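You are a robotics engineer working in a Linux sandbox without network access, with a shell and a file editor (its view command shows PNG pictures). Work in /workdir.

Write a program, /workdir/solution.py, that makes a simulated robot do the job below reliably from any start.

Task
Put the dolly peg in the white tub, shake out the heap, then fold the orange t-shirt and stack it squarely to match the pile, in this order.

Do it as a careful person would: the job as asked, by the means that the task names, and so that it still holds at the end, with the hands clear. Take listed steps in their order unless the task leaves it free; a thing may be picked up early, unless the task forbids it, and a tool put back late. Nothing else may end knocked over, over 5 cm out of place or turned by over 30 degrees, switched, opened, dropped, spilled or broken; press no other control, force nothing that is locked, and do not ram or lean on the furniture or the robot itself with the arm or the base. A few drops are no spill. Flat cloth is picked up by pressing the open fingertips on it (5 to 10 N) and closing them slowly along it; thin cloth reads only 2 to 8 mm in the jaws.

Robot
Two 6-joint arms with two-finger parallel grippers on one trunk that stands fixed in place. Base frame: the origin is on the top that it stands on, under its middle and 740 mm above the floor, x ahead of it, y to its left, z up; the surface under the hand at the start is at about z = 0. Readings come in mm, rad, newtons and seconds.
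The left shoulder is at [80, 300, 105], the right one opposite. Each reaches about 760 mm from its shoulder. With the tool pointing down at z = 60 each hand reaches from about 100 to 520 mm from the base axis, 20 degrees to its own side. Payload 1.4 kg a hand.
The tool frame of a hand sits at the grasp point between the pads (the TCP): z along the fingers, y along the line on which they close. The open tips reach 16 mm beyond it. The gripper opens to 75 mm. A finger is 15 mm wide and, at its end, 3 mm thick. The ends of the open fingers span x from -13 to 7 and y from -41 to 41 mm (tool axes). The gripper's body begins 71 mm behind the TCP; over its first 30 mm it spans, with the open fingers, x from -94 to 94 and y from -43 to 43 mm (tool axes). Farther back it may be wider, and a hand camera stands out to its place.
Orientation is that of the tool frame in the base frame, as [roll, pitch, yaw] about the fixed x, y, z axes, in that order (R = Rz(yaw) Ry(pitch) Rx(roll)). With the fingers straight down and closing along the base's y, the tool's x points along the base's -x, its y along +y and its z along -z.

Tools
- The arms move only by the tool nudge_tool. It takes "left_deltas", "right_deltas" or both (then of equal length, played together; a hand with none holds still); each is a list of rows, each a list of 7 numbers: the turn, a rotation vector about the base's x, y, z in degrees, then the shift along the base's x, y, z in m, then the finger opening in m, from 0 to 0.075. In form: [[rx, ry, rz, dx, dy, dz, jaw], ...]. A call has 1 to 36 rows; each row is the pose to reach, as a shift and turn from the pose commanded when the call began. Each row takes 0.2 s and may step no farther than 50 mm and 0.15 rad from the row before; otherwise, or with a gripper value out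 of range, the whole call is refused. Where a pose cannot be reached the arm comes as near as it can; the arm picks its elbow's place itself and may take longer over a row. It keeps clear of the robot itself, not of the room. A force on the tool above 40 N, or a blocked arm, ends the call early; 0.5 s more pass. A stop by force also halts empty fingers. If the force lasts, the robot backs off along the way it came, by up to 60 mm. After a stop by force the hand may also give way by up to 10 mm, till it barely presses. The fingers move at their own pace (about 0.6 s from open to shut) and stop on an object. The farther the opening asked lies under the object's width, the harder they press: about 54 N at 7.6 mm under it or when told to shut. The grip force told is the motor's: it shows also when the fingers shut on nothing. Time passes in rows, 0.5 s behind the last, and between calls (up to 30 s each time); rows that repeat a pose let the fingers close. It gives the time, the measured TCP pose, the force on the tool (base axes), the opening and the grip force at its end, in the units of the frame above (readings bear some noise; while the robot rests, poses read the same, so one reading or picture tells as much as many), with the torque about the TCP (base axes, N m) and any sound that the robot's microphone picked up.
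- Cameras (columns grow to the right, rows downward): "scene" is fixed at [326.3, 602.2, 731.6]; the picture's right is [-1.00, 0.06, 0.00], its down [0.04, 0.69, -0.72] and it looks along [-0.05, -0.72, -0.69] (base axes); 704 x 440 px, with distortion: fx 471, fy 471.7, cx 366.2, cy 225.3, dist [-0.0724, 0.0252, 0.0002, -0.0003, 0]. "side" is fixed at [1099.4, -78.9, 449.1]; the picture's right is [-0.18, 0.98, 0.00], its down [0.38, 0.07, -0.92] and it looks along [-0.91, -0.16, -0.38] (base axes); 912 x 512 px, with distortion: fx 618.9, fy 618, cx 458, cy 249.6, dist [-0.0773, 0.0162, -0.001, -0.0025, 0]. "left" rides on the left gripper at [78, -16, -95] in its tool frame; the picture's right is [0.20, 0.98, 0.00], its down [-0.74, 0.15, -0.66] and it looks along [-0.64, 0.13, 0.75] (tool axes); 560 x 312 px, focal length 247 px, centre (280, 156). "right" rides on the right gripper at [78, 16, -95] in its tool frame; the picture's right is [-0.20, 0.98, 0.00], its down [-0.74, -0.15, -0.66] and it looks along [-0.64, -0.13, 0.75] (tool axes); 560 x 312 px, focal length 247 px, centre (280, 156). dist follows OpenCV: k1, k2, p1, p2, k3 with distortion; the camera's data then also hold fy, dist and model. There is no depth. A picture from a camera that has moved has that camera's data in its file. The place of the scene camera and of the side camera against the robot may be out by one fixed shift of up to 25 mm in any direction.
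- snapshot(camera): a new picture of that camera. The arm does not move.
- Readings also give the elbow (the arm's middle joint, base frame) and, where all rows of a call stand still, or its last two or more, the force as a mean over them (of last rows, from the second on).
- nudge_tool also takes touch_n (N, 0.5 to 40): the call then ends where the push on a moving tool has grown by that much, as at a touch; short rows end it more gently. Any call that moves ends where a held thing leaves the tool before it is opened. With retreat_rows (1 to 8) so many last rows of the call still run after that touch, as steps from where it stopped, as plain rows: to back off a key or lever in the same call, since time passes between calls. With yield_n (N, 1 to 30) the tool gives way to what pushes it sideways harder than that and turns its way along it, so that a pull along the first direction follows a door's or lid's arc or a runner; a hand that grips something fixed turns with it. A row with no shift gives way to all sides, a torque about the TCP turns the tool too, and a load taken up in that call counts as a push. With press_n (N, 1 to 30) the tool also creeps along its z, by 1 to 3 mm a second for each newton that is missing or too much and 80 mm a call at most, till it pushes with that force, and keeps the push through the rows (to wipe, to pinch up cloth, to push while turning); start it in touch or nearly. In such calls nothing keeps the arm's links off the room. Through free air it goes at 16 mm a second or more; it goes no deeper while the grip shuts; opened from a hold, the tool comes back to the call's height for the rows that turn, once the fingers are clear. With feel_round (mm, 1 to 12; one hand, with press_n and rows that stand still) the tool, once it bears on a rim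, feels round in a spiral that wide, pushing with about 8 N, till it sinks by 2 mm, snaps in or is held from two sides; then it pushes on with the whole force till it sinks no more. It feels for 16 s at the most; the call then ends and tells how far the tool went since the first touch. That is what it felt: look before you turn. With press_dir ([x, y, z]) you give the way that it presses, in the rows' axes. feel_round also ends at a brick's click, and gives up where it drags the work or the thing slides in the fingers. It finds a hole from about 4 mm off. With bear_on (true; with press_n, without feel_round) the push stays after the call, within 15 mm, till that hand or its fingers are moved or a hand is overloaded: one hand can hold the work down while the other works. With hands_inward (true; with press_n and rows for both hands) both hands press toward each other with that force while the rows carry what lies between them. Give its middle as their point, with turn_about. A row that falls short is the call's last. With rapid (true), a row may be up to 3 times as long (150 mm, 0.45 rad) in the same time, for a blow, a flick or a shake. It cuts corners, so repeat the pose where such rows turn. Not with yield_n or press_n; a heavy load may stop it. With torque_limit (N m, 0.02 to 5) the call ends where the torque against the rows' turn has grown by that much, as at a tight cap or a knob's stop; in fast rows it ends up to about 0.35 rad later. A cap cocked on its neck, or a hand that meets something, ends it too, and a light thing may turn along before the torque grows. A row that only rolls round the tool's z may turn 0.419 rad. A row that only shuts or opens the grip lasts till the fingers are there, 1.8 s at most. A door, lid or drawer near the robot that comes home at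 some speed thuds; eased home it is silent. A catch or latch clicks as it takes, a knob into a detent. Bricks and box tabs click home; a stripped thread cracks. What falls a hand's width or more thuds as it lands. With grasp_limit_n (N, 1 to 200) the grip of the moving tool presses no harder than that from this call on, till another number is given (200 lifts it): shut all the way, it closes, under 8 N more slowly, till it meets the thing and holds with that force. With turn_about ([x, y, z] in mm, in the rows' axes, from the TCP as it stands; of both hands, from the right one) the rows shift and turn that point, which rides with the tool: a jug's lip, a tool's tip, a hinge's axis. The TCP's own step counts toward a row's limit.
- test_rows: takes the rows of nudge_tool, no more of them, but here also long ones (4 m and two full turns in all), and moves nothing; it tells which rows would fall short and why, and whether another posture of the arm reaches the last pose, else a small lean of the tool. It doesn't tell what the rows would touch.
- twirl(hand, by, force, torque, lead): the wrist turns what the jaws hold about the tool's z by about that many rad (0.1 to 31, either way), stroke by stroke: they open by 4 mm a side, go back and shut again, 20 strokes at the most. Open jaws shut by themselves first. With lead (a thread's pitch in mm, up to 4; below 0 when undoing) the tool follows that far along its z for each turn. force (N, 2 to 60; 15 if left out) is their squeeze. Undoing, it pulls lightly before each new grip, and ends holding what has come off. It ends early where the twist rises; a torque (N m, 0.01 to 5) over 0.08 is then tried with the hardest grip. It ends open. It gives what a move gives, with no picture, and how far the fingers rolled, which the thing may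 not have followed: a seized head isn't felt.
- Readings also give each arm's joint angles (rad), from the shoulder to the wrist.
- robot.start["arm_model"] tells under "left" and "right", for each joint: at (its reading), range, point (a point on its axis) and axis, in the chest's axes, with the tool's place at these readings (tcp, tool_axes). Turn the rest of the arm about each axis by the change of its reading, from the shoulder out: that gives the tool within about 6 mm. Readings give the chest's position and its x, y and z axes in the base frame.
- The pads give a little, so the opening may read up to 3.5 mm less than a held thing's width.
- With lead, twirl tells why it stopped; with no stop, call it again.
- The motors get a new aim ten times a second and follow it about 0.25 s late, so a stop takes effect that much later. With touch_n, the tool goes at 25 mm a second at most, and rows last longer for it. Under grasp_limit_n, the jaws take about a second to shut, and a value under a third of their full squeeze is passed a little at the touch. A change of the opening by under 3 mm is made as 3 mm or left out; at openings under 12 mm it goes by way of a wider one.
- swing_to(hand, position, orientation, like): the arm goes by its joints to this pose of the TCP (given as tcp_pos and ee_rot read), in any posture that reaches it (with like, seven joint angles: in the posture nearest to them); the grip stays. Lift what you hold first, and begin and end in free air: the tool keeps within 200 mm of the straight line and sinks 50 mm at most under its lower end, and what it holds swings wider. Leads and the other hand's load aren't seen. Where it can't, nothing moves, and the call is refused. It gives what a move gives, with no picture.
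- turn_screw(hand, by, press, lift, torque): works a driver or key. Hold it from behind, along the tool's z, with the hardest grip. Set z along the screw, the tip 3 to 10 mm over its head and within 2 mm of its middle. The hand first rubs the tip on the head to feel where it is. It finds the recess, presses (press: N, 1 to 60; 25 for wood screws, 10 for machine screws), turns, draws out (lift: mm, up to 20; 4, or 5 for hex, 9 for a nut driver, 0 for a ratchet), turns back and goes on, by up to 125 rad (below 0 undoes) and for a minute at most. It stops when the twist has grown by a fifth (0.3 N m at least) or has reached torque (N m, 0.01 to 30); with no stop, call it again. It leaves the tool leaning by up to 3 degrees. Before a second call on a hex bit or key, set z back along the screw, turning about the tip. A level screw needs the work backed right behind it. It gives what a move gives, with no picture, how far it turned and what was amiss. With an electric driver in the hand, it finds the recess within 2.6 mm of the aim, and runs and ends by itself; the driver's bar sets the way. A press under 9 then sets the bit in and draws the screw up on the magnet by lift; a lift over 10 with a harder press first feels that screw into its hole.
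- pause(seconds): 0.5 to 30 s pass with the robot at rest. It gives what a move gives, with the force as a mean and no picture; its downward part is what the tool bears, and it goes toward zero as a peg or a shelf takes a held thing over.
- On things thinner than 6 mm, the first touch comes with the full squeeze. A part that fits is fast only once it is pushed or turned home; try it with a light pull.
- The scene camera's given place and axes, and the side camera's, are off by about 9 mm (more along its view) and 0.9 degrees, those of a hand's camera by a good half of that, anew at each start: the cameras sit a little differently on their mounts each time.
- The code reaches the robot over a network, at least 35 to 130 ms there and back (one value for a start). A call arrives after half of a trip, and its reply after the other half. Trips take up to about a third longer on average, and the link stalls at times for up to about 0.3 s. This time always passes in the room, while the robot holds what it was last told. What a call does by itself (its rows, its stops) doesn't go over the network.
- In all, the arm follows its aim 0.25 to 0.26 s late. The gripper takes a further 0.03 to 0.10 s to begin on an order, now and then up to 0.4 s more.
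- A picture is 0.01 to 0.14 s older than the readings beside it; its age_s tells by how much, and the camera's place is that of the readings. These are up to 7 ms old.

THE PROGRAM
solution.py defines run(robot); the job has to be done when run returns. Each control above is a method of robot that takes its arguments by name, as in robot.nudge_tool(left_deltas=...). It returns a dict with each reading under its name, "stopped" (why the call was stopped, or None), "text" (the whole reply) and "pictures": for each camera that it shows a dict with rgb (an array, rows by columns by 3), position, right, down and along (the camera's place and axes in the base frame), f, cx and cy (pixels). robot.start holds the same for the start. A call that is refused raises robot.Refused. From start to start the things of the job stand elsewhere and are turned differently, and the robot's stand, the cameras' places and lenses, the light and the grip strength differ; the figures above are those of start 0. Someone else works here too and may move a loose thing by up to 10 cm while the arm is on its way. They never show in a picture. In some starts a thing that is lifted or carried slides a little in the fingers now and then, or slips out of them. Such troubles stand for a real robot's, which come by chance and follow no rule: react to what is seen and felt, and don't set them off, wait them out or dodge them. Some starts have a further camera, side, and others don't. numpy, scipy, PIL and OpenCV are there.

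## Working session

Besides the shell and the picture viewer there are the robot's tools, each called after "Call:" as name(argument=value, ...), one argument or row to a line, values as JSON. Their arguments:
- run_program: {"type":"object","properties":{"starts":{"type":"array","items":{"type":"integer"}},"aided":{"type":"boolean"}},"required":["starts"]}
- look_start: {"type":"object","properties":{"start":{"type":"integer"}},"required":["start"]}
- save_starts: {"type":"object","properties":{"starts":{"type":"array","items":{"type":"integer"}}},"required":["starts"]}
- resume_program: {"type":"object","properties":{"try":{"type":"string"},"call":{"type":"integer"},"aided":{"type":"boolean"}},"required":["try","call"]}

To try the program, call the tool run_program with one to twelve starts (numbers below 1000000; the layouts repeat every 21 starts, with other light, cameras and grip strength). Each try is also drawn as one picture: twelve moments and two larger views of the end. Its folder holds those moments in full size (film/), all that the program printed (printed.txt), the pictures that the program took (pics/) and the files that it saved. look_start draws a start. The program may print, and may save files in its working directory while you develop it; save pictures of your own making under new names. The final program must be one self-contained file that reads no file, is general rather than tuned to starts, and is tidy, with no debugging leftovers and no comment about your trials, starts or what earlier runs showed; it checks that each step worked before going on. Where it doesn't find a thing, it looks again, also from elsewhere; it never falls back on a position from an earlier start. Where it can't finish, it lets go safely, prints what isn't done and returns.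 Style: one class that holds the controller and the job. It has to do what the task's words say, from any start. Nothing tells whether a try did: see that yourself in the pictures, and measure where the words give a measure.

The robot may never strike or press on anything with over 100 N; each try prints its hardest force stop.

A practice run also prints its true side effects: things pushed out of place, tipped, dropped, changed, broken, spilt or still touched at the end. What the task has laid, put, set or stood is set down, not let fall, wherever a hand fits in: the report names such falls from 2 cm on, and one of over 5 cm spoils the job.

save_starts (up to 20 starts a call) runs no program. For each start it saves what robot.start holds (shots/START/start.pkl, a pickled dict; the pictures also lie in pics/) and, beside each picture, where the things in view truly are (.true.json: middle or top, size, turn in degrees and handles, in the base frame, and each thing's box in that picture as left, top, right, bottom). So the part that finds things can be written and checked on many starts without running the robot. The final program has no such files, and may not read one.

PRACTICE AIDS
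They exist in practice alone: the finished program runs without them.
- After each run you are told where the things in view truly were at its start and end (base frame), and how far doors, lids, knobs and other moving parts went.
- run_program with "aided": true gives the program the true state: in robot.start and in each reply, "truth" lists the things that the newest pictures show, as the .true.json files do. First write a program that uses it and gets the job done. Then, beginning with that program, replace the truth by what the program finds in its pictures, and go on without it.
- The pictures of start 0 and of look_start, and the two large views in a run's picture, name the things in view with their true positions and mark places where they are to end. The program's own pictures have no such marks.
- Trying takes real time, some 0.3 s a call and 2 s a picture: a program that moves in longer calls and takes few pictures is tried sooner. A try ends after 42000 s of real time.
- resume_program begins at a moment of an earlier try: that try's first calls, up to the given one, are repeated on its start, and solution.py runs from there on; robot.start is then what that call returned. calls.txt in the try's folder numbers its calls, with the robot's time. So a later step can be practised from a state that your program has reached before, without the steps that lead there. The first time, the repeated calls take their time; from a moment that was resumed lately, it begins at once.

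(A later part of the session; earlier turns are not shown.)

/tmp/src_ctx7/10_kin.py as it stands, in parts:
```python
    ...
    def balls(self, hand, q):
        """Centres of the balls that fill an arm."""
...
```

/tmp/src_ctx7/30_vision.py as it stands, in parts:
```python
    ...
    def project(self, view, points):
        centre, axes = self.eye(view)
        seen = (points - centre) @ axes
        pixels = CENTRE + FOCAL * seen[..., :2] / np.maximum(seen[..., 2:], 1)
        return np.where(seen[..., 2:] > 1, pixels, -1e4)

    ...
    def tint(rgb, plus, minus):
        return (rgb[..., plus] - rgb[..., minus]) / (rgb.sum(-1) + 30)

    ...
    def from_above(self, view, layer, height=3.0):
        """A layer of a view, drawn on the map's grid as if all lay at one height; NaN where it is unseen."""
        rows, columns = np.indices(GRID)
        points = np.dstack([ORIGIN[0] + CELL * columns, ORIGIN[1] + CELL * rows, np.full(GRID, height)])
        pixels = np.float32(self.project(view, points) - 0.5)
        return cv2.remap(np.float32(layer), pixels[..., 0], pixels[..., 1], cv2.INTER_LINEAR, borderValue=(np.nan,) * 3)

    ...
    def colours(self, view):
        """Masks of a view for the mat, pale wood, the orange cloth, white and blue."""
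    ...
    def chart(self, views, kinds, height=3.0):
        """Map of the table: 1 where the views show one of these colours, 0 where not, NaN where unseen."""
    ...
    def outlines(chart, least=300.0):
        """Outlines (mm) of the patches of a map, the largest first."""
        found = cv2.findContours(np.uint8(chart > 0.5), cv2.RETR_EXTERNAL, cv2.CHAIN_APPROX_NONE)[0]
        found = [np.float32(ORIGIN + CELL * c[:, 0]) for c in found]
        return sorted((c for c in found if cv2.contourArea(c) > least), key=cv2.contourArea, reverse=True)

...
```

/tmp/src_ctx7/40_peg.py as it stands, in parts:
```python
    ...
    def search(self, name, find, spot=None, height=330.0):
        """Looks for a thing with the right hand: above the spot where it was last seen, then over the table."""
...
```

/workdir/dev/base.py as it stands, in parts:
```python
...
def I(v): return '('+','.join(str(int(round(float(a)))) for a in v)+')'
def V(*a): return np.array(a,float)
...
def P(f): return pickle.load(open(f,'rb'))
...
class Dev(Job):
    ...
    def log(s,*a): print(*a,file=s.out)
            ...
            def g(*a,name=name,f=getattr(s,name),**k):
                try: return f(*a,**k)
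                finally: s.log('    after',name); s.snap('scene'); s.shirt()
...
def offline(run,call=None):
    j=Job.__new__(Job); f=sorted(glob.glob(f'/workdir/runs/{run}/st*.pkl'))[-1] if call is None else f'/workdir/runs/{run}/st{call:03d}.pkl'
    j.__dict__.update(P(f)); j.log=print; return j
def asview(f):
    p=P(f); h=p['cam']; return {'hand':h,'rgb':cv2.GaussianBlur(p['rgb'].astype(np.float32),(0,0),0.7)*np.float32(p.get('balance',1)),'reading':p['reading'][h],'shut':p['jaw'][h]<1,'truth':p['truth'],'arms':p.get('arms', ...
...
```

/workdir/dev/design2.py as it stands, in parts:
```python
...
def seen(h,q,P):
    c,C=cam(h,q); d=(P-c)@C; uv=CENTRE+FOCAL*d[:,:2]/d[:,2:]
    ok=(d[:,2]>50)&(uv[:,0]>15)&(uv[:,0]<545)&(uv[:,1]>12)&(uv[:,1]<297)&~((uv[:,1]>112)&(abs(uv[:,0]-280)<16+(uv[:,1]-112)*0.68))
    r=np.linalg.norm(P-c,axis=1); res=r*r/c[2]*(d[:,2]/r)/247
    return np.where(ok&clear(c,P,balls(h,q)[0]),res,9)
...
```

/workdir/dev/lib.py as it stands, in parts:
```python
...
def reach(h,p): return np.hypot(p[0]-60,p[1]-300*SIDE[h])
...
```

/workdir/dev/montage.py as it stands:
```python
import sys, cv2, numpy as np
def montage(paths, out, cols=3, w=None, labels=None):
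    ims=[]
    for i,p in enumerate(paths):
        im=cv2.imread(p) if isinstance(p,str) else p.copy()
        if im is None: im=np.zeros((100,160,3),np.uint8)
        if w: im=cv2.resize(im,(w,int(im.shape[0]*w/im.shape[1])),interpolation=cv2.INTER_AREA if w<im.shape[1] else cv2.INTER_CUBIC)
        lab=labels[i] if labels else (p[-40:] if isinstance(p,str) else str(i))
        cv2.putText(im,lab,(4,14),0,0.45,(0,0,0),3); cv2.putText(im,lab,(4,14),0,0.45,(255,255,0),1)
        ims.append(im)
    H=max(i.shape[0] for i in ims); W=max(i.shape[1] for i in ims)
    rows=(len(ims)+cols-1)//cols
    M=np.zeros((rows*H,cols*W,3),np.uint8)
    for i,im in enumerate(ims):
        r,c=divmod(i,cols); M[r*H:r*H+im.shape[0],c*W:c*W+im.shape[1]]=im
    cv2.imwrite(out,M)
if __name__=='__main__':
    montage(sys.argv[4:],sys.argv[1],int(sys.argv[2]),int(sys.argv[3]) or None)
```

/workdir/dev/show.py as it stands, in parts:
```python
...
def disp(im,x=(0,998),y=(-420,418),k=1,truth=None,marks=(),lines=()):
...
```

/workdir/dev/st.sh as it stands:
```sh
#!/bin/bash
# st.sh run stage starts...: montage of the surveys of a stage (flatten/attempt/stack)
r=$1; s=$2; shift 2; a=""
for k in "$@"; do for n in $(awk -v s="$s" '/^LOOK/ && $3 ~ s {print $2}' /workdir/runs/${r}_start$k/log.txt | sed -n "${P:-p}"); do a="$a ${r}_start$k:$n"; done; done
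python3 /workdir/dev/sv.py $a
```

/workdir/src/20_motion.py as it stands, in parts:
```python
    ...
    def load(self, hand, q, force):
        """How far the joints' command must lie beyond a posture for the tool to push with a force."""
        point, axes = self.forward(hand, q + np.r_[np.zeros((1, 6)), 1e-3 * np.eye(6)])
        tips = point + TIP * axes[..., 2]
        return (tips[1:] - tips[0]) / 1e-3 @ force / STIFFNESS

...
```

```bash
cd /workdir; python3 - <<'E'
import json,numpy as np
for k in range(21):
    T={}
    for c in('scene','side','left','right'):
        try: T.update({t['name']:t for t in json.load(open(f'shots/{k}/pics/000_{c}.true.json'))['things']})
        except Exception: pass
    t=T['white tub']; a=np.radians(t['yaw']); R=np.array([[np.cos(a),-np.sin(a)],[np.sin(a),np.cos(a)]])
    c=np.array([[-50,70],[50,70]])@R.T+t['centre'][:2]; b=T.get('folded blue t-shirt',{})
    print(k,'tub',c.round().tolist(),'pile',b.get('centre'),b.get('yaw'),'heap',T['orange t-shirt']['centre'])
E
P='3,$p' S=0.7 dev/st.sh 033 flatten 0 2 5 7 13
```

```text
0 tub [[503.0, -194.0], [603.0, -196.0]] pile [807.0, -180.0, 31.0] -5.0 heap [254.0, -203.0, 32.0]
1 tub [[486.0, -208.0], [586.0, -204.0]] pile [761.0, -186.0, 31.0] 28.0 heap [236.0, -197.0, 32.0]
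2 tub [[485.0, -202.0], [585.0, -200.0]] pile [763.0, -242.0, 31.0] 20.0 heap [254.0, -203.0, 32.0]
3 tub [[496.0, -169.0], [596.0, -171.0]] pile [812.0, -163.0, 31.0] 30.0 heap [254.0, -203.0, 32.0]
4 tub [[487.0, -242.0], [587.0, -235.0]] pile [777.0, -206.0, 31.0] 20.0 heap [236.0, -197.0, 32.0]
5 tub [[503.0, -187.0], [603.0, -189.0]] pile [797.0, -202.0, 31.0] -3.0 heap [254.0, -203.0, 32.0]
6 tub [[492.0, -226.0], [592.0, -222.0]] pile [763.0, -157.0, 31.0] 5.0 heap [254.0, -203.0, 32.0]
7 tub [[486.0, -217.0], [586.0, -217.0]] pile [745.0, -189.0, 31.0] 17.0 heap [254.0, -203.0, 32.0]
8 tub [[506.0, -226.0], [606.0, -232.0]] pile [770.0, -216.0, 31.0] 27.0 heap [254.0, -203.0, 32.0]
9 tub [[511.0, -238.0], [610.0, -252.0]] pile [774.0, -156.0, 31.0] -19.0 heap [236.0, -197.0, 32.0]
10 tub [[484.0, -202.0], [582.0, -186.0]] pile [730.0, -194.0, 31.0] 8.0 heap [254.0, -203.0, 32.0]
11 tub [[498.0, -236.0], [597.0, -222.0]] pile [777.0, -220.0, 31.0] 28.0 heap [236.0, -197.0, 32.0]
12 tub [[516.0, -218.0], [614.0, -234.0]] pile [762.0, -174.0, 31.0] 11.0 heap [236.0, -197.0, 32.0]
13 tub [[495.0, -189.0], [595.0, -182.0]] pile [734.0, -267.0, 31.0] 7.0 heap [254.0, -203.0, 32.0]
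14 tub [[510.0, -208.0], [609.0, -222.0]] pile [776.0, -214.0, 31.0] 8.0 heap [254.0, -203.0, 32.0]
15 tub [[487.0, -225.0], [585.0, -207.0]] pile [770.0, -155.0, 31.0] -17.0 heap [236.0, -197.0, 32.0]
16 tub [[488.0, -243.0], [584.0, -217.0]] pile [765.0, -226.0, 31.0] -3.0 heap [236.0, -197.0, 32.0]
17 tub [[494.0, -206.0], [594.0, -204.0]] pile [748.0, -221.0, 31.0] 20.0 heap [236.0, -197.0, 32.0]
18 tub [[500.0, -210.0], [599.0, -221.0]] pile [770.0, -180.0, 31.0] 14.0 heap [236.0, -197.0, 32.0]
19 tub [[501.0, -205.0], [600.0, -218.0]] pile [756.0, -229.0, 31.0] -7.0 heap [254.0, -203.0, 32.0]
20 tub [[495.0, -177.0], [595.0, -171.0]] pile [800.0, -194.0, 31.0] 35.0 heap [254.0, -203.0, 32.0]
```

View /workdir/view/a.png

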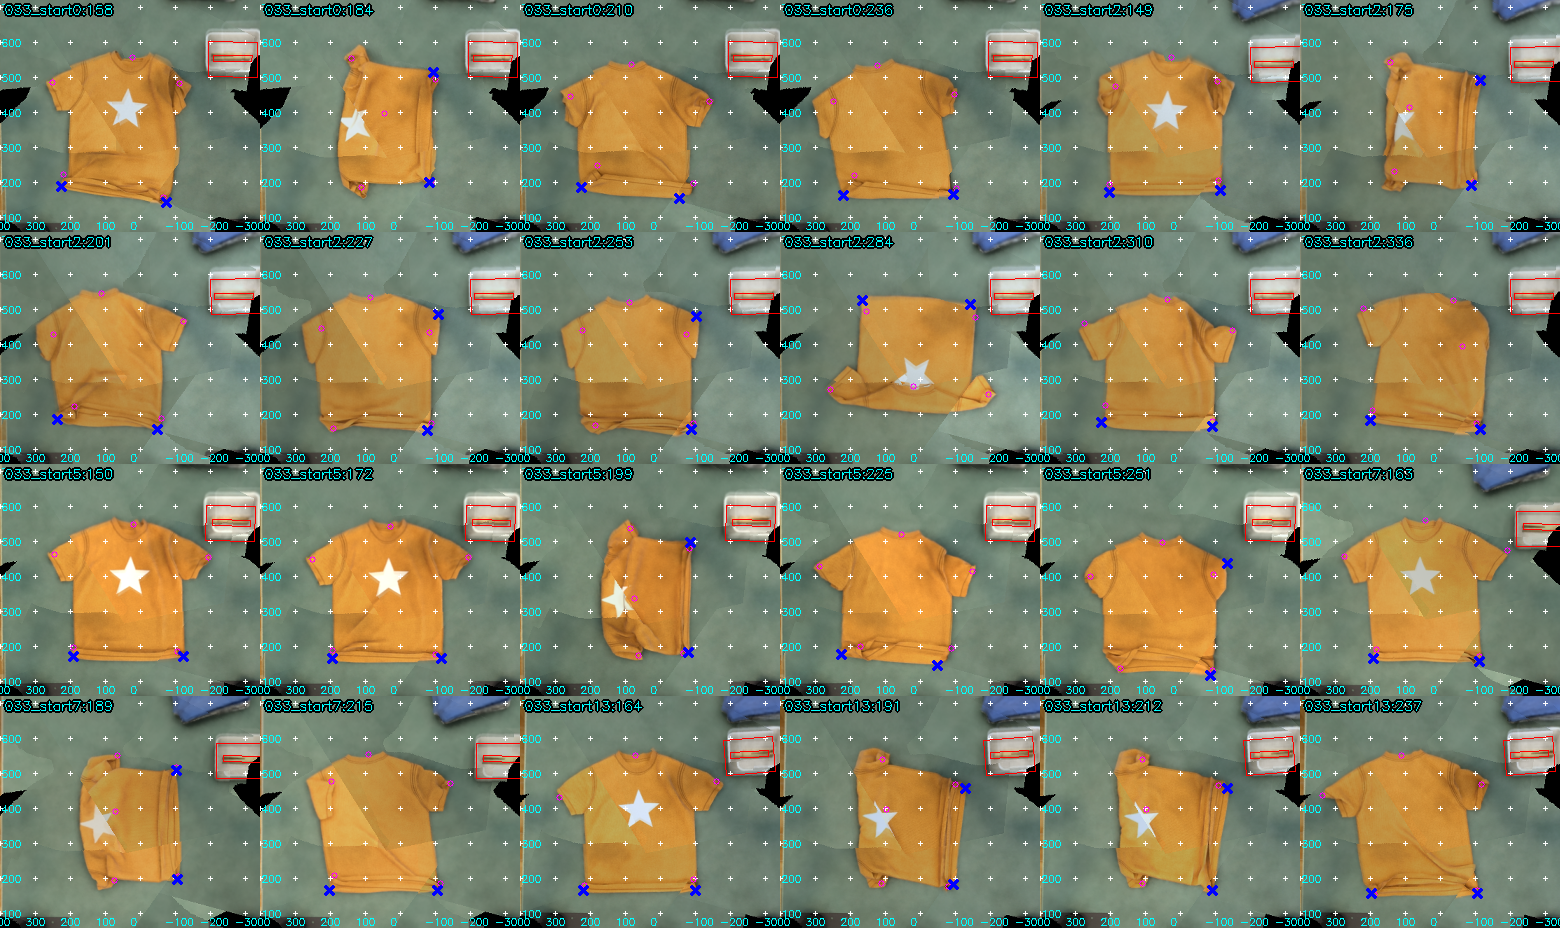

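```bash
cd /workdir; python3 - <<'E'
import sys,re; sys.path.insert(0,'dev')
from show import *
j=offline('034_start11',50); ims=[]
for n in (51,64):
    v=asview(f'runs/034_start11/p{n:03d}_right.pkl'); ims+=[cv2.imread(f'runs/034_start11/p{n:03d}_right.png'),disp(j.chart([v],['wood'],9.),(350,650),(-350,0),2,v['truth'])]
    print([ (I(b['centre']),round(b['length']),round(b['width'])) for b in map(j.box,j.outlines(j.chart([v],['wood'],9.)))])
montage(ims,'view/a.png',4)
# body refusals
for f in sorted(glob.glob('runs/0[23]*/log.txt')):
    L=open(f).read().split('\n'); run=f.split('/')[1]; seen=set()
    for i,l in enumerate(L):
        m=re.search(r"(left|right) hand out of reach.*robot's body; short by ([\d.]+)",l)
        if not m: continue
        k=i
        while not L[k].startswith('['): k-=1
        n=int(L[k][1:].split(']')[0]); h=m[1]
        try: d=P(f'runs/{run}/st{n:03d}.pkl')
        except Exception: continue
        pos=re.search(r'\|'+h[0]+r' \(([^)]*)\)',L[k])
        if not pos or pos[1][:6] in seen: continue
        seen.add(pos[1][:6]); D=open(f'runs/{run}/dyn.pkl','rb'); rec=None
        try:
            while True:
                a,b=pickle.load(D)
                if a==n and h in b: rec=b[h]
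        except EOFError: pass
        if rec is None: continue
        out=[]
        for q in (rec[1],):
            b=j.balls(h,q); ap=np.linalg.norm(b[:13,None]-b[-3:],axis=-1)-RADII[:13,None]-RADII[-3:]; am=np.linalg.norm(b[:13,None]-MAST[:,:3],axis=-1)-RADII[:13,None]-MAST[:,3]
            out+=[np.unravel_index(ap.argmin(),ap.shape),round(ap.min()),'mast',np.unravel_index(am.argmin(),am.shape),round(am.min())]
        print(run,n,h,L[k].split()[1],pos[1],m[2],rec[1],re.sub(r'np.int64','',str(out)))
E
```

```text
[('(256,-213)', 111, 101), ('(285,-157)', 86, 71), ('(128,-327)', 137, 31), ('(467,-173)', 119, 21), ('(177,-281)', 125, 28)]
[('(257,-212)', 107, 100), ('(285,-157)', 89, 67), ('(134,-324)', 157, 32), ('(174,-280)', 119, 29), ('(466,-173)', 115, 21)]
025_start4 123 left spread 165,230,29 5.0 [ 0.39 -0.64  2.63  1.04  1.14 -1.19] [((3), (2)), 16, 'mast', ((4), (0)), 184]
025_start4 127 left release<put_down 155,228,23 32.0 [ 0.49 -0.64  2.65  1.01  1.19 -1.02] [((7), (2)), 9, 'mast', ((4), (0)), 173]
033_start1 337 left touch_down<pinch 134,65,53 21.0 [ 1.23 -0.61  2.67  0.31  1.5  -0.09] [((6), (2)), 13, 'mast', ((3), (1)), 78]
033_start1 357 left touch_down<pinch 141,60,51 20.0 [ 1.16 -0.59  2.68  0.26  1.39 -0.19] [((6), (2)), 21, 'mast', ((0), (0)), 84]
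033_start13 300 left send<send 160,91,51 14.0 [ 0.9  -0.64  2.71  0.43  1.18 -0.38] [((6), (2)), 1, 'mast', ((0), (0)), 113]
033_start13 319 left send<send 167,88,64 13.0 [ 0.91 -0.71  2.72  0.39  1.22 -0.3 ] [((6), (2)), 1, 'mast', ((0), (0)), 118]
033_start13 338 left pinch<take_corners 171,83,74 13.0 [ 0.92 -0.74  2.72  0.36  1.27 -0.22] [((6), (2)), 2, 'mast', ((0), (0)), 121]
033_start4 275 left send<send 134,60,31 27.0 [ 1.09 -0.51  2.74  0.19  1.17 -0.36] [((6), (2)), 37, 'mast', ((0), (0)), 70]
033_start4 277 left release<put_down 133,60,31 17.0 [ 1.09 -0.52  2.74  0.2   1.17 -0.35] [((6), (2)), 35, 'mast', ((0), (0)), 68]
033_start4 294 left pinch<take_corners 135,60,67 15.0 [ 1.16 -0.67  2.69  0.29  1.32 -0.17] [((6), (2)), 13, 'mast', ((0), (0)), 74]
034_start22 318 left pinch<take_corners 133,75,27 17.0 [ 1.17 -0.49  2.68  0.31  1.37 -0.32] [((6), (2)), 17, 'mast', ((0), (0)), 80]
034_start9 151 left release<spread 177,237,24 13.0 [ 0.38 -0.54  2.61  1.05  1.27 -1.2 ] [((3), (2)), 13, 'mast', ((4), (0)), 188]
034_start9 153 left release<put_down 176,238,24 16.0 [ 0.38 -0.54  2.61  1.05  1.27 -1.2 ] [((3), (2)), 13, 'mast', ((4), (0)), 188]
034_start9 193 left send<send 171,233,27 27.0 [ 0.42 -0.54  2.6   1.07  1.27 -1.15] [((3), (2)), 15, 'mast', ((4), (0)), 184]
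034_start9 199 left release<put_down 172,233,28 13.0 [ 0.42 -0.54  2.6   1.07  1.27 -1.15] [((3), (2)), 16, 'mast', ((4), (0)), 185]
```

View /workdir/view/a.png

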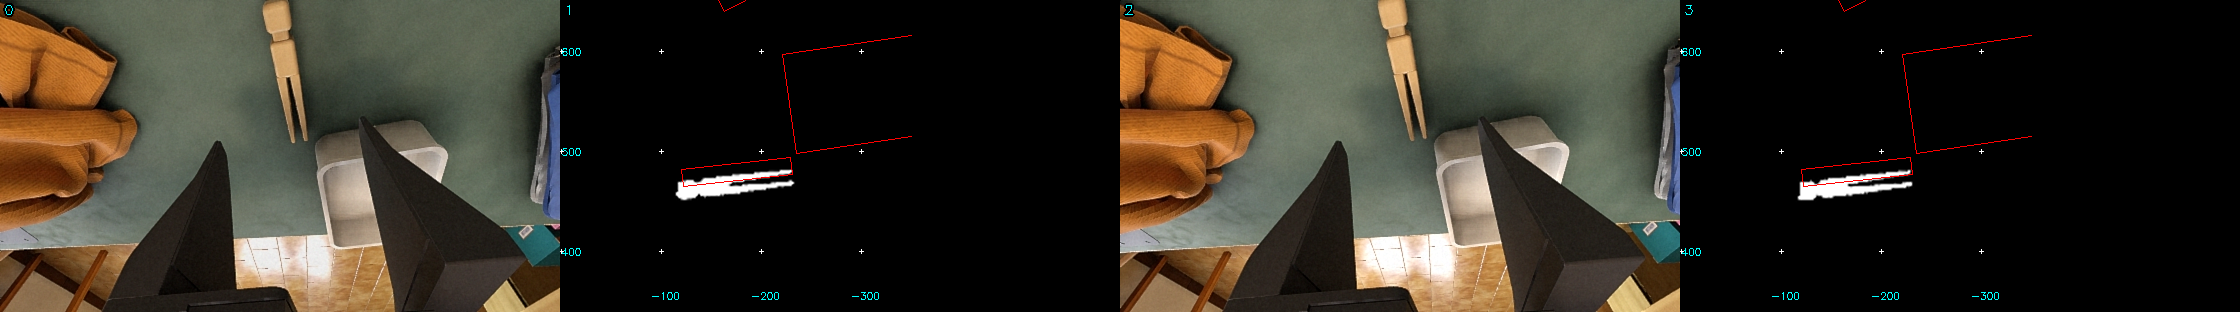

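```bash
cd /workdir; python3 - <<'E'
import sys,re; sys.path.insert(0,'dev')
from show import *
for run in sorted(glob.glob('runs/03[34]_*'))+sorted(glob.glob('runs/028_*'))[:0]:
    run=run[5:]; j=offline(run,30); out=[]
    for f in sorted(glob.glob(f'runs/{run}/p0[23]*_right.pkl'))[:6]:
        v=asview(f); T={t['name']:t for t in v['truth'] or []}
        if 'dolly peg' not in T: continue
        c=j.colours(v); g=j.tint(v['rgb'],1,0); p=j.project(v,V(*T['dolly peg']['centre'])); yy,xx=np.indices(g.shape)
        near=np.hypot(xx-p[0],yy-p[1])<25; peg=near&c['wood']
        ch=j.chart([v],['orange'],5.); o=j.from_above(v,g,5.)[(ch>.5)&(np.indices(GRID)[1]*2<370)]
        if peg.sum()>50 and len(o)>500: out.append((*np.percentile(g[peg],[2,50]),*np.nanpercentile(o,[50,90])))
    if out: print(run,np.array(out)[:,0].min().round(2),np.mean(out,0))
E
```

```text
033_start0 -0.07 [-0.05 -0.03 -0.15 -0.11]
033_start1 -0.09 [-0.08 -0.07 -0.18 -0.15]
033_start11 -0.07 [-0.07 -0.05 -0.18 -0.14]
033_start13 -0.06 [-0.06 -0.03 -0.16 -0.12]
033_start17 -0.07 [-0.06 -0.04 -0.16 -0.1 ]
033_start2 -0.06 [-0.05 -0.04 -0.14 -0.11]
033_start4 -0.09 [-0.09 -0.07 -0.19 -0.15]
033_start5 -0.07 [-0.07 -0.06 -0.16 -0.13]
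033_start7 -0.06 [-0.06 -0.06 -0.15 -0.1 ]
033_start9 -0.04 [-0.04 -0.03 -0.15 -0.12]
034_start1 -0.09 [-0.08 -0.07 -0.18 -0.15]
034_start11 -0.07 [-0.07 -0.05 -0.18 -0.14]
034_start12 -0.07 [-0.05 -0.03 -0.15 -0.12]
034_start15 -0.06 [-0.06 -0.04 -0.15 -0.1 ]
034_start16 -0.06 [-0.06 -0.04 -0.17 -0.12]
034_start17 -0.07 [-0.06 -0.04 -0.16 -0.11]
034_start18 -0.07 [-0.06 -0.05 -0.17 -0.13]
034_start22 -0.1 [-0.09 -0.08 -0.19 -0.16]
034_start25 -0.07 [-0.07 -0.06 -0.17 -0.14]
034_start32 -0.06 [-0.05 -0.03 -0.15 -0.1 ]
034_start4 -0.09 [-0.09 -0.07 -0.19 -0.14]
034_start9 -0.05 [-0.05 -0.03 -0.15 -0.12]
```

```bash
cd /workdir; ls; ls src dev; wc -l src/*; cp -r src /tmp/src_ctx8; cat src/00_head.py src/10_kin.py src/20_motion.py
```

```text
dev
pics
queue.txt
runs
shots
solution.py
src
start0
view
dev:
__pycache__
base.py
cal.pkl
cal.py
cal2.py
cal3.py
col.py
coll.py
cov.py
design.py
design2.py
dry.py
dyn.py
ed.py
kin.py
lab.py
last.sh
lib.py
looks.py
mock.py
montage.py
orth.py
ov.py
plan.py
show.py
sides.py
st.sh
sv.py
touch.py
trk.py

src:
00_head.py
10_kin.py
20_motion.py
30_vision.py
40_peg.py
50_cloth.py
60_unfold.py
70_fold.py
80_pile.py
90_job.py
   80 src/00_head.py
  130 src/10_kin.py
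  133 src/20_motion.py
  215 src/30_vision.py
   80 src/40_peg.py
  130 src/50_cloth.py
  178 src/60_unfold.py
  108 src/70_fold.py
  118 src/80_pile.py
   32 src/90_job.py
 1204 total
"""Peg into the tub, then shake out, fold and stack the t-shirt. Units are mm and rad."""
import re

import cv2
import numpy as np
from scipy.ndimage import map_coordinates
from scipy.optimize import least_squares
from scipy.spatial.transform import Rotation

PI = np.pi
UP = np.array([0.0, 0.0, 1.0])
HANDS = ('left', 'right')
SIDE = {'left': 1, 'right': -1}

# Arm geometry.
BASE_X, BASE_Y, SHOULDER_R, SHOULDER_Z = 60.0, 300.0, 20.0, 105.0
UPPER_ARM, FOREARM, BEND, WRIST, HAND, HAND_OFFSET = 264.0, 252.3, 0.2402, 74.4, 165.9, 44.0
LOW = np.array([-2.583, -1.535, 0.035, -1.535, 0.035, -2.059])
HIGH = np.array([3.019, 2.059, 3.054, 1.535, 3.106, 2.059])
FRICTION = np.radians([0.35, 0.85, 1.0, 1.5, 0.95, 0.8])
STIFFNESS = np.array([80, 80, 80, 10, 10, 10]) * 1000.0
TIP, CLEAR = 16.0, 40.0
BODY = np.array([[94, y, z] for y in (-30, 30) for z in (-107, -83)]
                + [[x, y, -71] for x in (-94, 20) for y in (-43, 43)]
                + [[-94, y, -240] for y in (-35, 35)], float)
# Balls (x, y, z, radius) that fill the gripper, the wrist, the forearm and the upper arm, each in its own axes.
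BALLS = [np.array(part, float) for part in (
    [[-4, 0, -7, 18], [-30, 0, -48, 24], [-44, 32, -84, 18], [-44, -36, -84, 18], [-88, 0, -82, 24],
     [-44, 0, -132, 28], [117, -24, -110, 19], [60, -14, -126, 10], [15, -10, -145, 10]],
    [[0, 0, 0, 30], [-45, 0, 0, 28], [-87, 0, -5, 32], [0, 0, -72, 40]],
    [[0, 0, -67, 34], [0, 0, -130, 37], [0, 0, -185, 38], [10, 0, -250, 58]],
    [[0, 0, 170, 45], [0, 0, 90, 45], [0, 0, 0, 55]])]
RADII = np.concatenate(BALLS)[:, 3]
# The same with the room that the hand and the wrist need from their own upper arm.
PADDED = RADII[:13] + np.where(np.arange(13) == 6, 2, 22)
MAST = np.array([[-5.0, 0, 35, 60], [-20, 0, 130, 45]])

# Hand cameras.
FOCAL, CENTRE = 247.0, np.array([280.0, 156.0])
APEX = np.array([6.0, 0.0, TIP])
MAT = np.array([112.0, 131.0, 113.0])

# Postures from which a hand's camera overlooks the table; both arms share those for calibration.
SURVEY = [{'left': [-0.39, -0.36, 1.64, 1.32, 0.69, 1.92], 'right': [0.08, -0.07, 1.52, 1.4, 0.57, 1.9]},
          {'left': [-0.16, -0.04, 1.35, 1.37, 1.04, 1.36], 'right': [-0.13, -0.2, 1.51, 1.38, 1.03, 1.35]},
          {'left': [0.41, -0.04, 1.67, 1.36, 0.98, 1.23], 'right': [0.41, 0.37, 1.25, 0.95, 1.08, 1.4]}]
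PARK = [-0.4, -0.5, 1.4, 1.45, 1.57, 0.0]
CALIBRATION = [[0.29, 0.10, 1.45, 1.40, 1.71, -0.67], [0.89, -0.49, 2.14, 1.16, 2.60, -1.70],
               [0.55, 0.55, 0.90, 1.24, 2.34, -1.84], [0.27, -0.15, 1.72, 1.32, 1.22, 0.49],
               [-0.17, -0.26, 1.86, 1.39, 1.25, 1.66], [-0.41, -0.31, 2.01, 1.28, 0.51, 1.82]]

# The table top: roughly its right, left and near edges, and the grid of its map.
TABLE = np.array([-415.0, 398.0, -55.0])
CELL, ORIGIN, GRID = 2.0, np.array([0.0, -420.0]), (420, 500)
# The line (y) along which the shirt is laid out.
MIDDLE = 55.0
# The force (N) with which the fingertips are pressed on cloth, beyond the joints' friction.
PINCH = 5.0
# The pile: its height, how its weight spreads, how far off it can be pressed, and the forces (N) that drag it.
PILE, GYRATION, REACH, PRESS, PULL = 42.0, 120.0, 712.0, 6.0, 2.5


class Mishap(RuntimeError):
    """A step went wrong in a way that a new look and a new try may mend."""


class Job:
    """The controller of the two arms and the job that they do."""

    def __init__(self, robot):
        self.robot, self.state = robot, robot.start
        self.error = {h: np.zeros(12) for h in HANDS}
        self.table = np.append(TABLE, 0.0)
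        self.command = {h: self.reading(h) for h in HANDS}
        self.goal = {h: self.reading(h) for h in HANDS}
        self.lead = {h: np.zeros(6) for h in HANDS}
        self.jaw = {h: 75.0 for h in HANDS}
        self.adrift = set()
        self.fingers, self.balance = {}, {h: np.ones(3) for h in HANDS}
        self.blocks, self.depth = {}, 0.0

    # ---- Kinematics ----

    @staticmethod
    def forward(hand, q):
        """Tool position and axes for joint angles (any number of sets)."""
        s, q = SIDE[hand], np.asarray(q, float)
        yaw, fore, lean = -s * q[..., 0], q[..., 1] + q[..., 2] - BEND, q[..., 1:4].sum(-1)
        r = SHOULDER_R + UPPER_ARM * np.sin(q[..., 1]) + FOREARM * np.sin(fore) + WRIST * np.sin(lean)
        z = SHOULDER_Z + UPPER_ARM * np.cos(q[..., 1]) + FOREARM * np.cos(fore) + WRIST * np.cos(lean)
        axes = Job.euler('ZYX', yaw, lean, s * (PI / 2 - q[..., 4])) @ Job.euler('ZYX', -s * q[..., 5], 0, 0)
        wrist = np.stack([BASE_X + r * np.cos(yaw), s * BASE_Y + r * np.sin(yaw), z], -1)
        return wrist + axes @ [HAND_OFFSET, 0, HAND], axes

    @staticmethod
    def inverse(hand, point, axes):
        """Joint angles for tool poses, and how far each stays from the limits."""
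        s = SIDE[hand]
        w = point - axes @ [HAND_OFFSET, 0, HAND] - [BASE_X, s * BASE_Y, SHOULDER_Z]
        yaw = np.arctan2(w[..., 1], w[..., 0])
        cos, sin = np.cos(yaw)[..., None], np.sin(yaw)[..., None]
        ahead = cos * axes[..., 0, :] + sin * axes[..., 1, :]
        across = cos * axes[..., 1, :] - sin * axes[..., 0, :]
        lean = (np.arctan2(ahead[..., 2], axes[..., 2, 2]) + PI / 4) % (2 * PI) - PI / 4
        r = np.hypot(w[..., 0], w[..., 1]) - SHOULDER_R - WRIST * np.sin(lean)
        z = w[..., 2] - WRIST * np.cos(lean)
        stretch = (r * r + z * z - UPPER_ARM ** 2 - FOREARM ** 2) / (2 * UPPER_ARM * FOREARM)
        elbow = np.arccos(np.clip(stretch, -1, 1))
        shoulder = np.arctan2(r, z) - np.arctan2(FOREARM * np.sin(elbow), UPPER_ARM + FOREARM * np.cos(elbow))
        q = np.stack([-s * yaw, shoulder, elbow + BEND, lean - shoulder - elbow - BEND,
                      PI / 2 + s * np.arcsin(np.clip(across[..., 2], -1, 1)),
                      -s * np.arctan2(across[..., 0], across[..., 1])], -1)
        bent = np.where(stretch > 1, 10 * (1 - stretch), elbow) - 0.2
        return q, np.minimum(np.minimum(q - LOW, HIGH - q).min(-1), bent)

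    @staticmethod
    def euler(order, *angles):
        angles = np.stack(np.broadcast_arrays(*angles), -1)
        return Rotation.from_euler(order, angles.reshape(-1, 3)).as_matrix().reshape(angles.shape + (3,))

    @staticmethod
    def tool(heading, pitch=0.0, roll=0.0):
        """Fingers down with the camera toward heading; pitch points them away from the camera."""
        return Job.euler('ZYX', heading + PI, PI - pitch, roll)

    @staticmethod
    def unit(angle):
        return np.array([np.cos(angle), np.sin(angle)])

    @staticmethod
    def heading(vector):
        return np.arctan2(vector[1], vector[0])

    @staticmethod
    def wrap(angle):
        return (angle + PI) % (2 * PI) - PI

    def balls(self, hand, q):
        """Centres of the balls that fill an arm."""
        s, q = SIDE[hand], np.asarray(q, float)
        point, axes = self.forward(hand, q)
        links = [self.euler('ZYX', -s * q[..., 0], lean, 0)
                 for lean in (q[..., 1:4].sum(-1), q[..., 1] + q[..., 2] - BEND, q[..., 1])]
        wrist = point - axes @ [HAND_OFFSET, 0, HAND]
        fourth = wrist - WRIST * links[0][..., 2]
        shoulder = fourth - FOREARM * links[1][..., 2] - UPPER_ARM * links[2][..., 2]
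        return np.concatenate([origin[..., None, :] + (part[:, :3] * [1, s, 1]) @ np.swapaxes(frame, -1, -2)
                               for part, origin, frame in zip(BALLS, (point, wrist, fourth, shoulder), (axes, *links))], -2)

    @staticmethod
    def gap(first, second, first_radii=RADII, second_radii=RADII):
        apart = np.linalg.norm(first[..., :, None, :] - second[..., None, :, :], axis=-1)
        return (apart - first_radii[:, None] - second_radii).min((-1, -2))

    def headroom(self, balls, radii):
        """The least distance of sets of balls from the things that stand on the table."""
        least = np.full(balls.shape[:-2], 100.0)
        for block in self.blocks.values():
            inside = (balls - np.append(block['centre'], 0)) @ self.euler('ZYX', block['along'], 0, 0)
            beyond = abs(inside) - [block['length'] / 2, block['width'] / 2, block['height']]
            apart = np.linalg.norm(np.maximum(beyond, 0), axis=-1) + np.minimum(beyond.max(-1), 0)
            least = np.minimum(least, (apart - radii).min(-1))
        return least

    def crowding(self, q):
        """By how much postures come too near to the robot itself and to the things on the table."""
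        balls = {h: self.balls(h, q[h]) for h in q}
        short = sum(np.maximum(-self.gap(b[..., :13, :], b[..., -3:, :], PADDED, RADII[-3:]), 0)
                    + np.maximum(-self.gap(b[..., :13, :], MAST[:, :3], RADII[:13], MAST[:, 3]), 0)
                    + np.maximum(12 - self.headroom(b[..., 1:13, :], RADII[1:13]), 0) for b in balls.values())
        both = [balls[h] if h in q else self.balls(h, self.goal[h]) for h in HANDS]
        return short + np.maximum(CLEAR - self.gap(*both), 0)

    def postures(self, points, wanted, near=None, level=False, floor=10.0, ahead=0.0):
        """Joint angles that bring hands to points, clear of each other, with tools nearest to the wanted axes.

        With near, they keep close to those angles; with level, the two fingertips of a hand are equally high;
        with ahead, the points lie that far beyond the grasp points.
        """
        rng = np.random.default_rng(0)

        def rate(hand, axes):
            point = points[hand] - ahead * axes[..., 2]
            q, margin = self.inverse(hand, point, axes)
            cost = ((axes - wanted[hand]) ** 2).sum((1, 2)) + 100 * np.maximum(0.12 - margin, 0)
            cost += 0.3 * np.maximum(floor - (point[:, 2:] + axes[:, 2] @ BODY.T).min(1), 0)
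            cost += 150 * level * axes[:, 2, 1] ** 2
            return q, cost if near is None else cost + 0.2 * ((q - near[hand]) ** 2).sum(1)

        best = {}
        for hand in points:
            tries = np.concatenate([wanted[hand][None], Rotation.random(3000, random_state=1).as_matrix()])
            best[hand] = tries[np.argsort(rate(hand, tries)[1])[:4]]
        for spread in (0.35, 0.25, 0.15, 0.1, 0.05, 0.03, 0.015):
            tries, q, cost = {}, {}, 0
            for hand in points:
                turns = rng.normal(0, spread, (4, 150, 3)) * (rng.random((4, 150, 1)) < 0.75)
                turns[:, 0] = 0
                tries[hand] = Rotation.from_rotvec(turns.reshape(-1, 3)).as_matrix() @ np.repeat(best[hand], 150, 0)
                q[hand], own = rate(hand, tries[hand])
                cost = cost + own
            order = np.argsort(cost + 0.06 * self.crowding(q))
            best = {h: tries[h][order[:4]] for h in points}
        for hand in points:
            if self.inverse(hand, points[hand] - ahead * best[hand][0][:, 2], best[hand][0])[1] < 0:
                raise Mishap(f'the {hand} hand does not reach {np.round(points[hand])}')
        return {h: q[h][order[0]] for h in points}

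    def posture(self, hand, point, wanted, **options):
        return self.postures({hand: np.asarray(point, float)}, {hand: wanted}, **options)[hand]

    # ---- Motion ----

    def reading(self, hand):
        return np.delete(np.array(self.state[hand + '_joint angles'], float), 2)

    def joints(self, hand):
        return self.reading(hand) + self.error[hand][:6]

    def place(self, hand):
        """Where the tool is."""
        return self.forward(hand, self.joints(hand))[0]

    def aim(self, hand):
        """The pose that the tool was last sent to."""
        return self.forward(hand, self.goal[hand])

    def width(self, hand):
        return self.state[hand + '_grip_width']

    def send(self, commands, jaws, **options):
        """Plays rows of joint commands and openings; goes on after a row that falls only a little short."""
        rows, rapid = {}, False
        for hand, q in commands.items():
            points, axes = self.forward(hand, np.vstack([self.command[hand], q]))
            turns = Rotation.from_matrix(axes @ axes[0].T)
            steps = np.linalg.norm(np.diff(points, axis=0), axis=1)
            rapid |= bool(steps.max() > 49.5 or (turns[1:] * turns[:-1].inv()).magnitude().max() > 0.148)
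            rows[hand + '_deltas'] = np.c_[turns[1:].as_rotvec(degrees=True), (points[1:] - points[0]) / 1000,
                                           np.asarray(jaws[hand]) / 1000].round(7).tolist()
        self.state = self.robot.nudge_tool(**rows, **options, rapid=rapid)
        text, count = self.state['text'], len(q)
        ended = re.search(r'(?:stopped in|as the arm can:) row (\d+)', text)
        played = min(int(ended[1]), count) if ended else count
        for hand, q in commands.items():
            self.command[hand], self.jaw[hand] = q[played - 1], jaws[hand][played - 1]
        if not ended and not self.state['stopped']:
            return
        self.adrift.update(commands)
        short = np.array(re.findall(r'short by ([\d.]+) mm and ([\d.]+) rad', text), float)
        if self.state['stopped'] or not len(short) or (short > [12, 0.12]).any():
            for hand in commands:
                if self.state['stopped']:
                    self.command[hand] = self.reading(hand)
                self.goal[hand], self.lead[hand] = self.command[hand] + self.error[hand][:6], np.zeros(6)
            raise Mishap('a move was cut short')
        if played < count:
            self.send({h: q[played:] for h, q in commands.items()}, {h: j[played:] for h, j in jaws.items()}, **options)

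    def move(self, ways, jaws=None, step=30.0, hold=0, rows=1):
        """Leads the hands together through their postures, commanding ahead of the joints' friction."""
        paths = {h: [self.goal[h]] for h in ways}
        for leg in zip(*(np.reshape(way, (-1, 6)) for way in ways.values())):
            count = rows
            for hand, q in zip(ways, leg):
                points, axes = self.forward(hand, np.linspace(paths[hand][-1], q, 9))
                turn = Rotation.from_matrix(axes[1:] @ axes[:-1].transpose(0, 2, 1)).magnitude().max()
                shift = np.linalg.norm(np.diff(points, axis=0), axis=1).max()
                count = max(count, int(np.ceil(8 * shift / step)), int(np.ceil(8 * turn / min(0.1 + step / 400, 0.33))))
            for hand, q in zip(ways, leg):
                paths[hand] += list(np.linspace(paths[hand][-1], q, count + 1)[1:])
        commands, openings = {}, {}
        for hand, path in paths.items():
            jaw = (jaws or {}).get(hand, self.jaw[hand])
            openings[hand] = [*np.linspace(self.jaw[hand], jaw, len(path))[1:], *[jaw] * hold]
            commands[hand] = []
            for q in path[1:] + path[-1:] * hold:
                self.lead[hand] = np.clip(self.lead[hand] + 3 * (q - self.goal[hand]), -FRICTION, FRICTION)
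                self.goal[hand] = q
                commands[hand].append(self.joint_command(hand))
        for first in range(0, len(commands[hand]), 36):
            part = slice(first, first + 36)
            self.send({h: commands[h][part] for h in ways}, {h: openings[h][part] for h in ways})

    def joint_command(self, hand):
        q = self.goal[hand] - self.error[hand][:6] + self.lead[hand]
        return np.clip(q, LOW + [0, 0, BEND + 0.05, 0, 0, 0] + 0.01, HIGH - 0.01)

    def settle(self, hands, within=3.0):
        """Takes out what friction has left of the way to the goal."""
        hands = [h for h in hands if np.linalg.norm(self.place(h) - self.aim(h)[0]) > within]
        for hand in hands:
            miss, pull = self.goal[hand] - self.joints(hand), self.command[hand] - self.reading(hand)
            ahead = np.sign(miss) * np.clip(pull * np.sign(miss), FRICTION, 2 * FRICTION)
            self.lead[hand] = np.where(abs(miss) < 0.003, pull - miss, ahead)
        if hands:
            self.send({h: [self.joint_command(h)] for h in hands}, {h: [self.jaw[h]] for h in hands})

    def shifted(self, shifts, postures=None):
        """Postures (the last goals, unless others are given) with the tools moved by shifts."""
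        postures, points, axes, moved = postures or self.goal, {}, {}, {}
        for hand, shift in shifts.items():
            point, axes[hand] = self.forward(hand, postures[hand])
            points[hand] = point + shift
            moved[hand], margin = self.inverse(hand, points[hand], axes[hand])
            if margin < 0.05:
                del moved[hand]
        if len(moved) == len(shifts) and (self.crowding(moved) < 8 or max(s[2] for s in shifts.values()) < 0):
            return moved
        return self.postures(points, axes, near=postures)

    def touch_down(self, postures, depth):
        """Goes to postures and from there gently down by a depth."""
        ways = {}
        for hand, q in postures.items():
            point, axes = self.forward(hand, q)
            ways[hand] = [q, *self.inverse(hand, point - np.outer([0.4, 0.7, 1], depth * UP), axes)[0]]
        self.move(ways, step=22, hold=1)

    def load(self, hand, q, force):
        """How far the joints' command must lie beyond a posture for the tool to push with a force."""
        point, axes = self.forward(hand, q + np.r_[np.zeros((1, 6)), 1e-3 * np.eye(6)])
        tips = point + TIP * axes[..., 2]
        return (tips[1:] - tips[0]) / 1e-3 @ force / STIFFNESS

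    def set_jaws(self, jaws):
        self.send({h: [self.command[h]] for h in jaws}, {h: [jaw] for h, jaw in jaws.items()})

    def rise(self, hands, height=170.0):
        """Lifts hands straight up to a height."""
        low = {h: (height - self.aim(h)[0][2]) * UP for h in hands if self.aim(h)[0][2] < height - 5}
        if low:
            self.move(self.shifted(low), step=60)

    def regain(self, hand):
        """Sets the command anew after a move that was cut short, since rows count from the command."""
        point, axes = self.forward(hand, self.command[hand])
        try:
            self.state = self.robot.swing_to(hand=hand, position=point.tolist(),
                                             orientation=Rotation.from_matrix(axes).as_euler('xyz').tolist())
            self.adrift.discard(hand)
        except self.robot.Refused:
            pass
```

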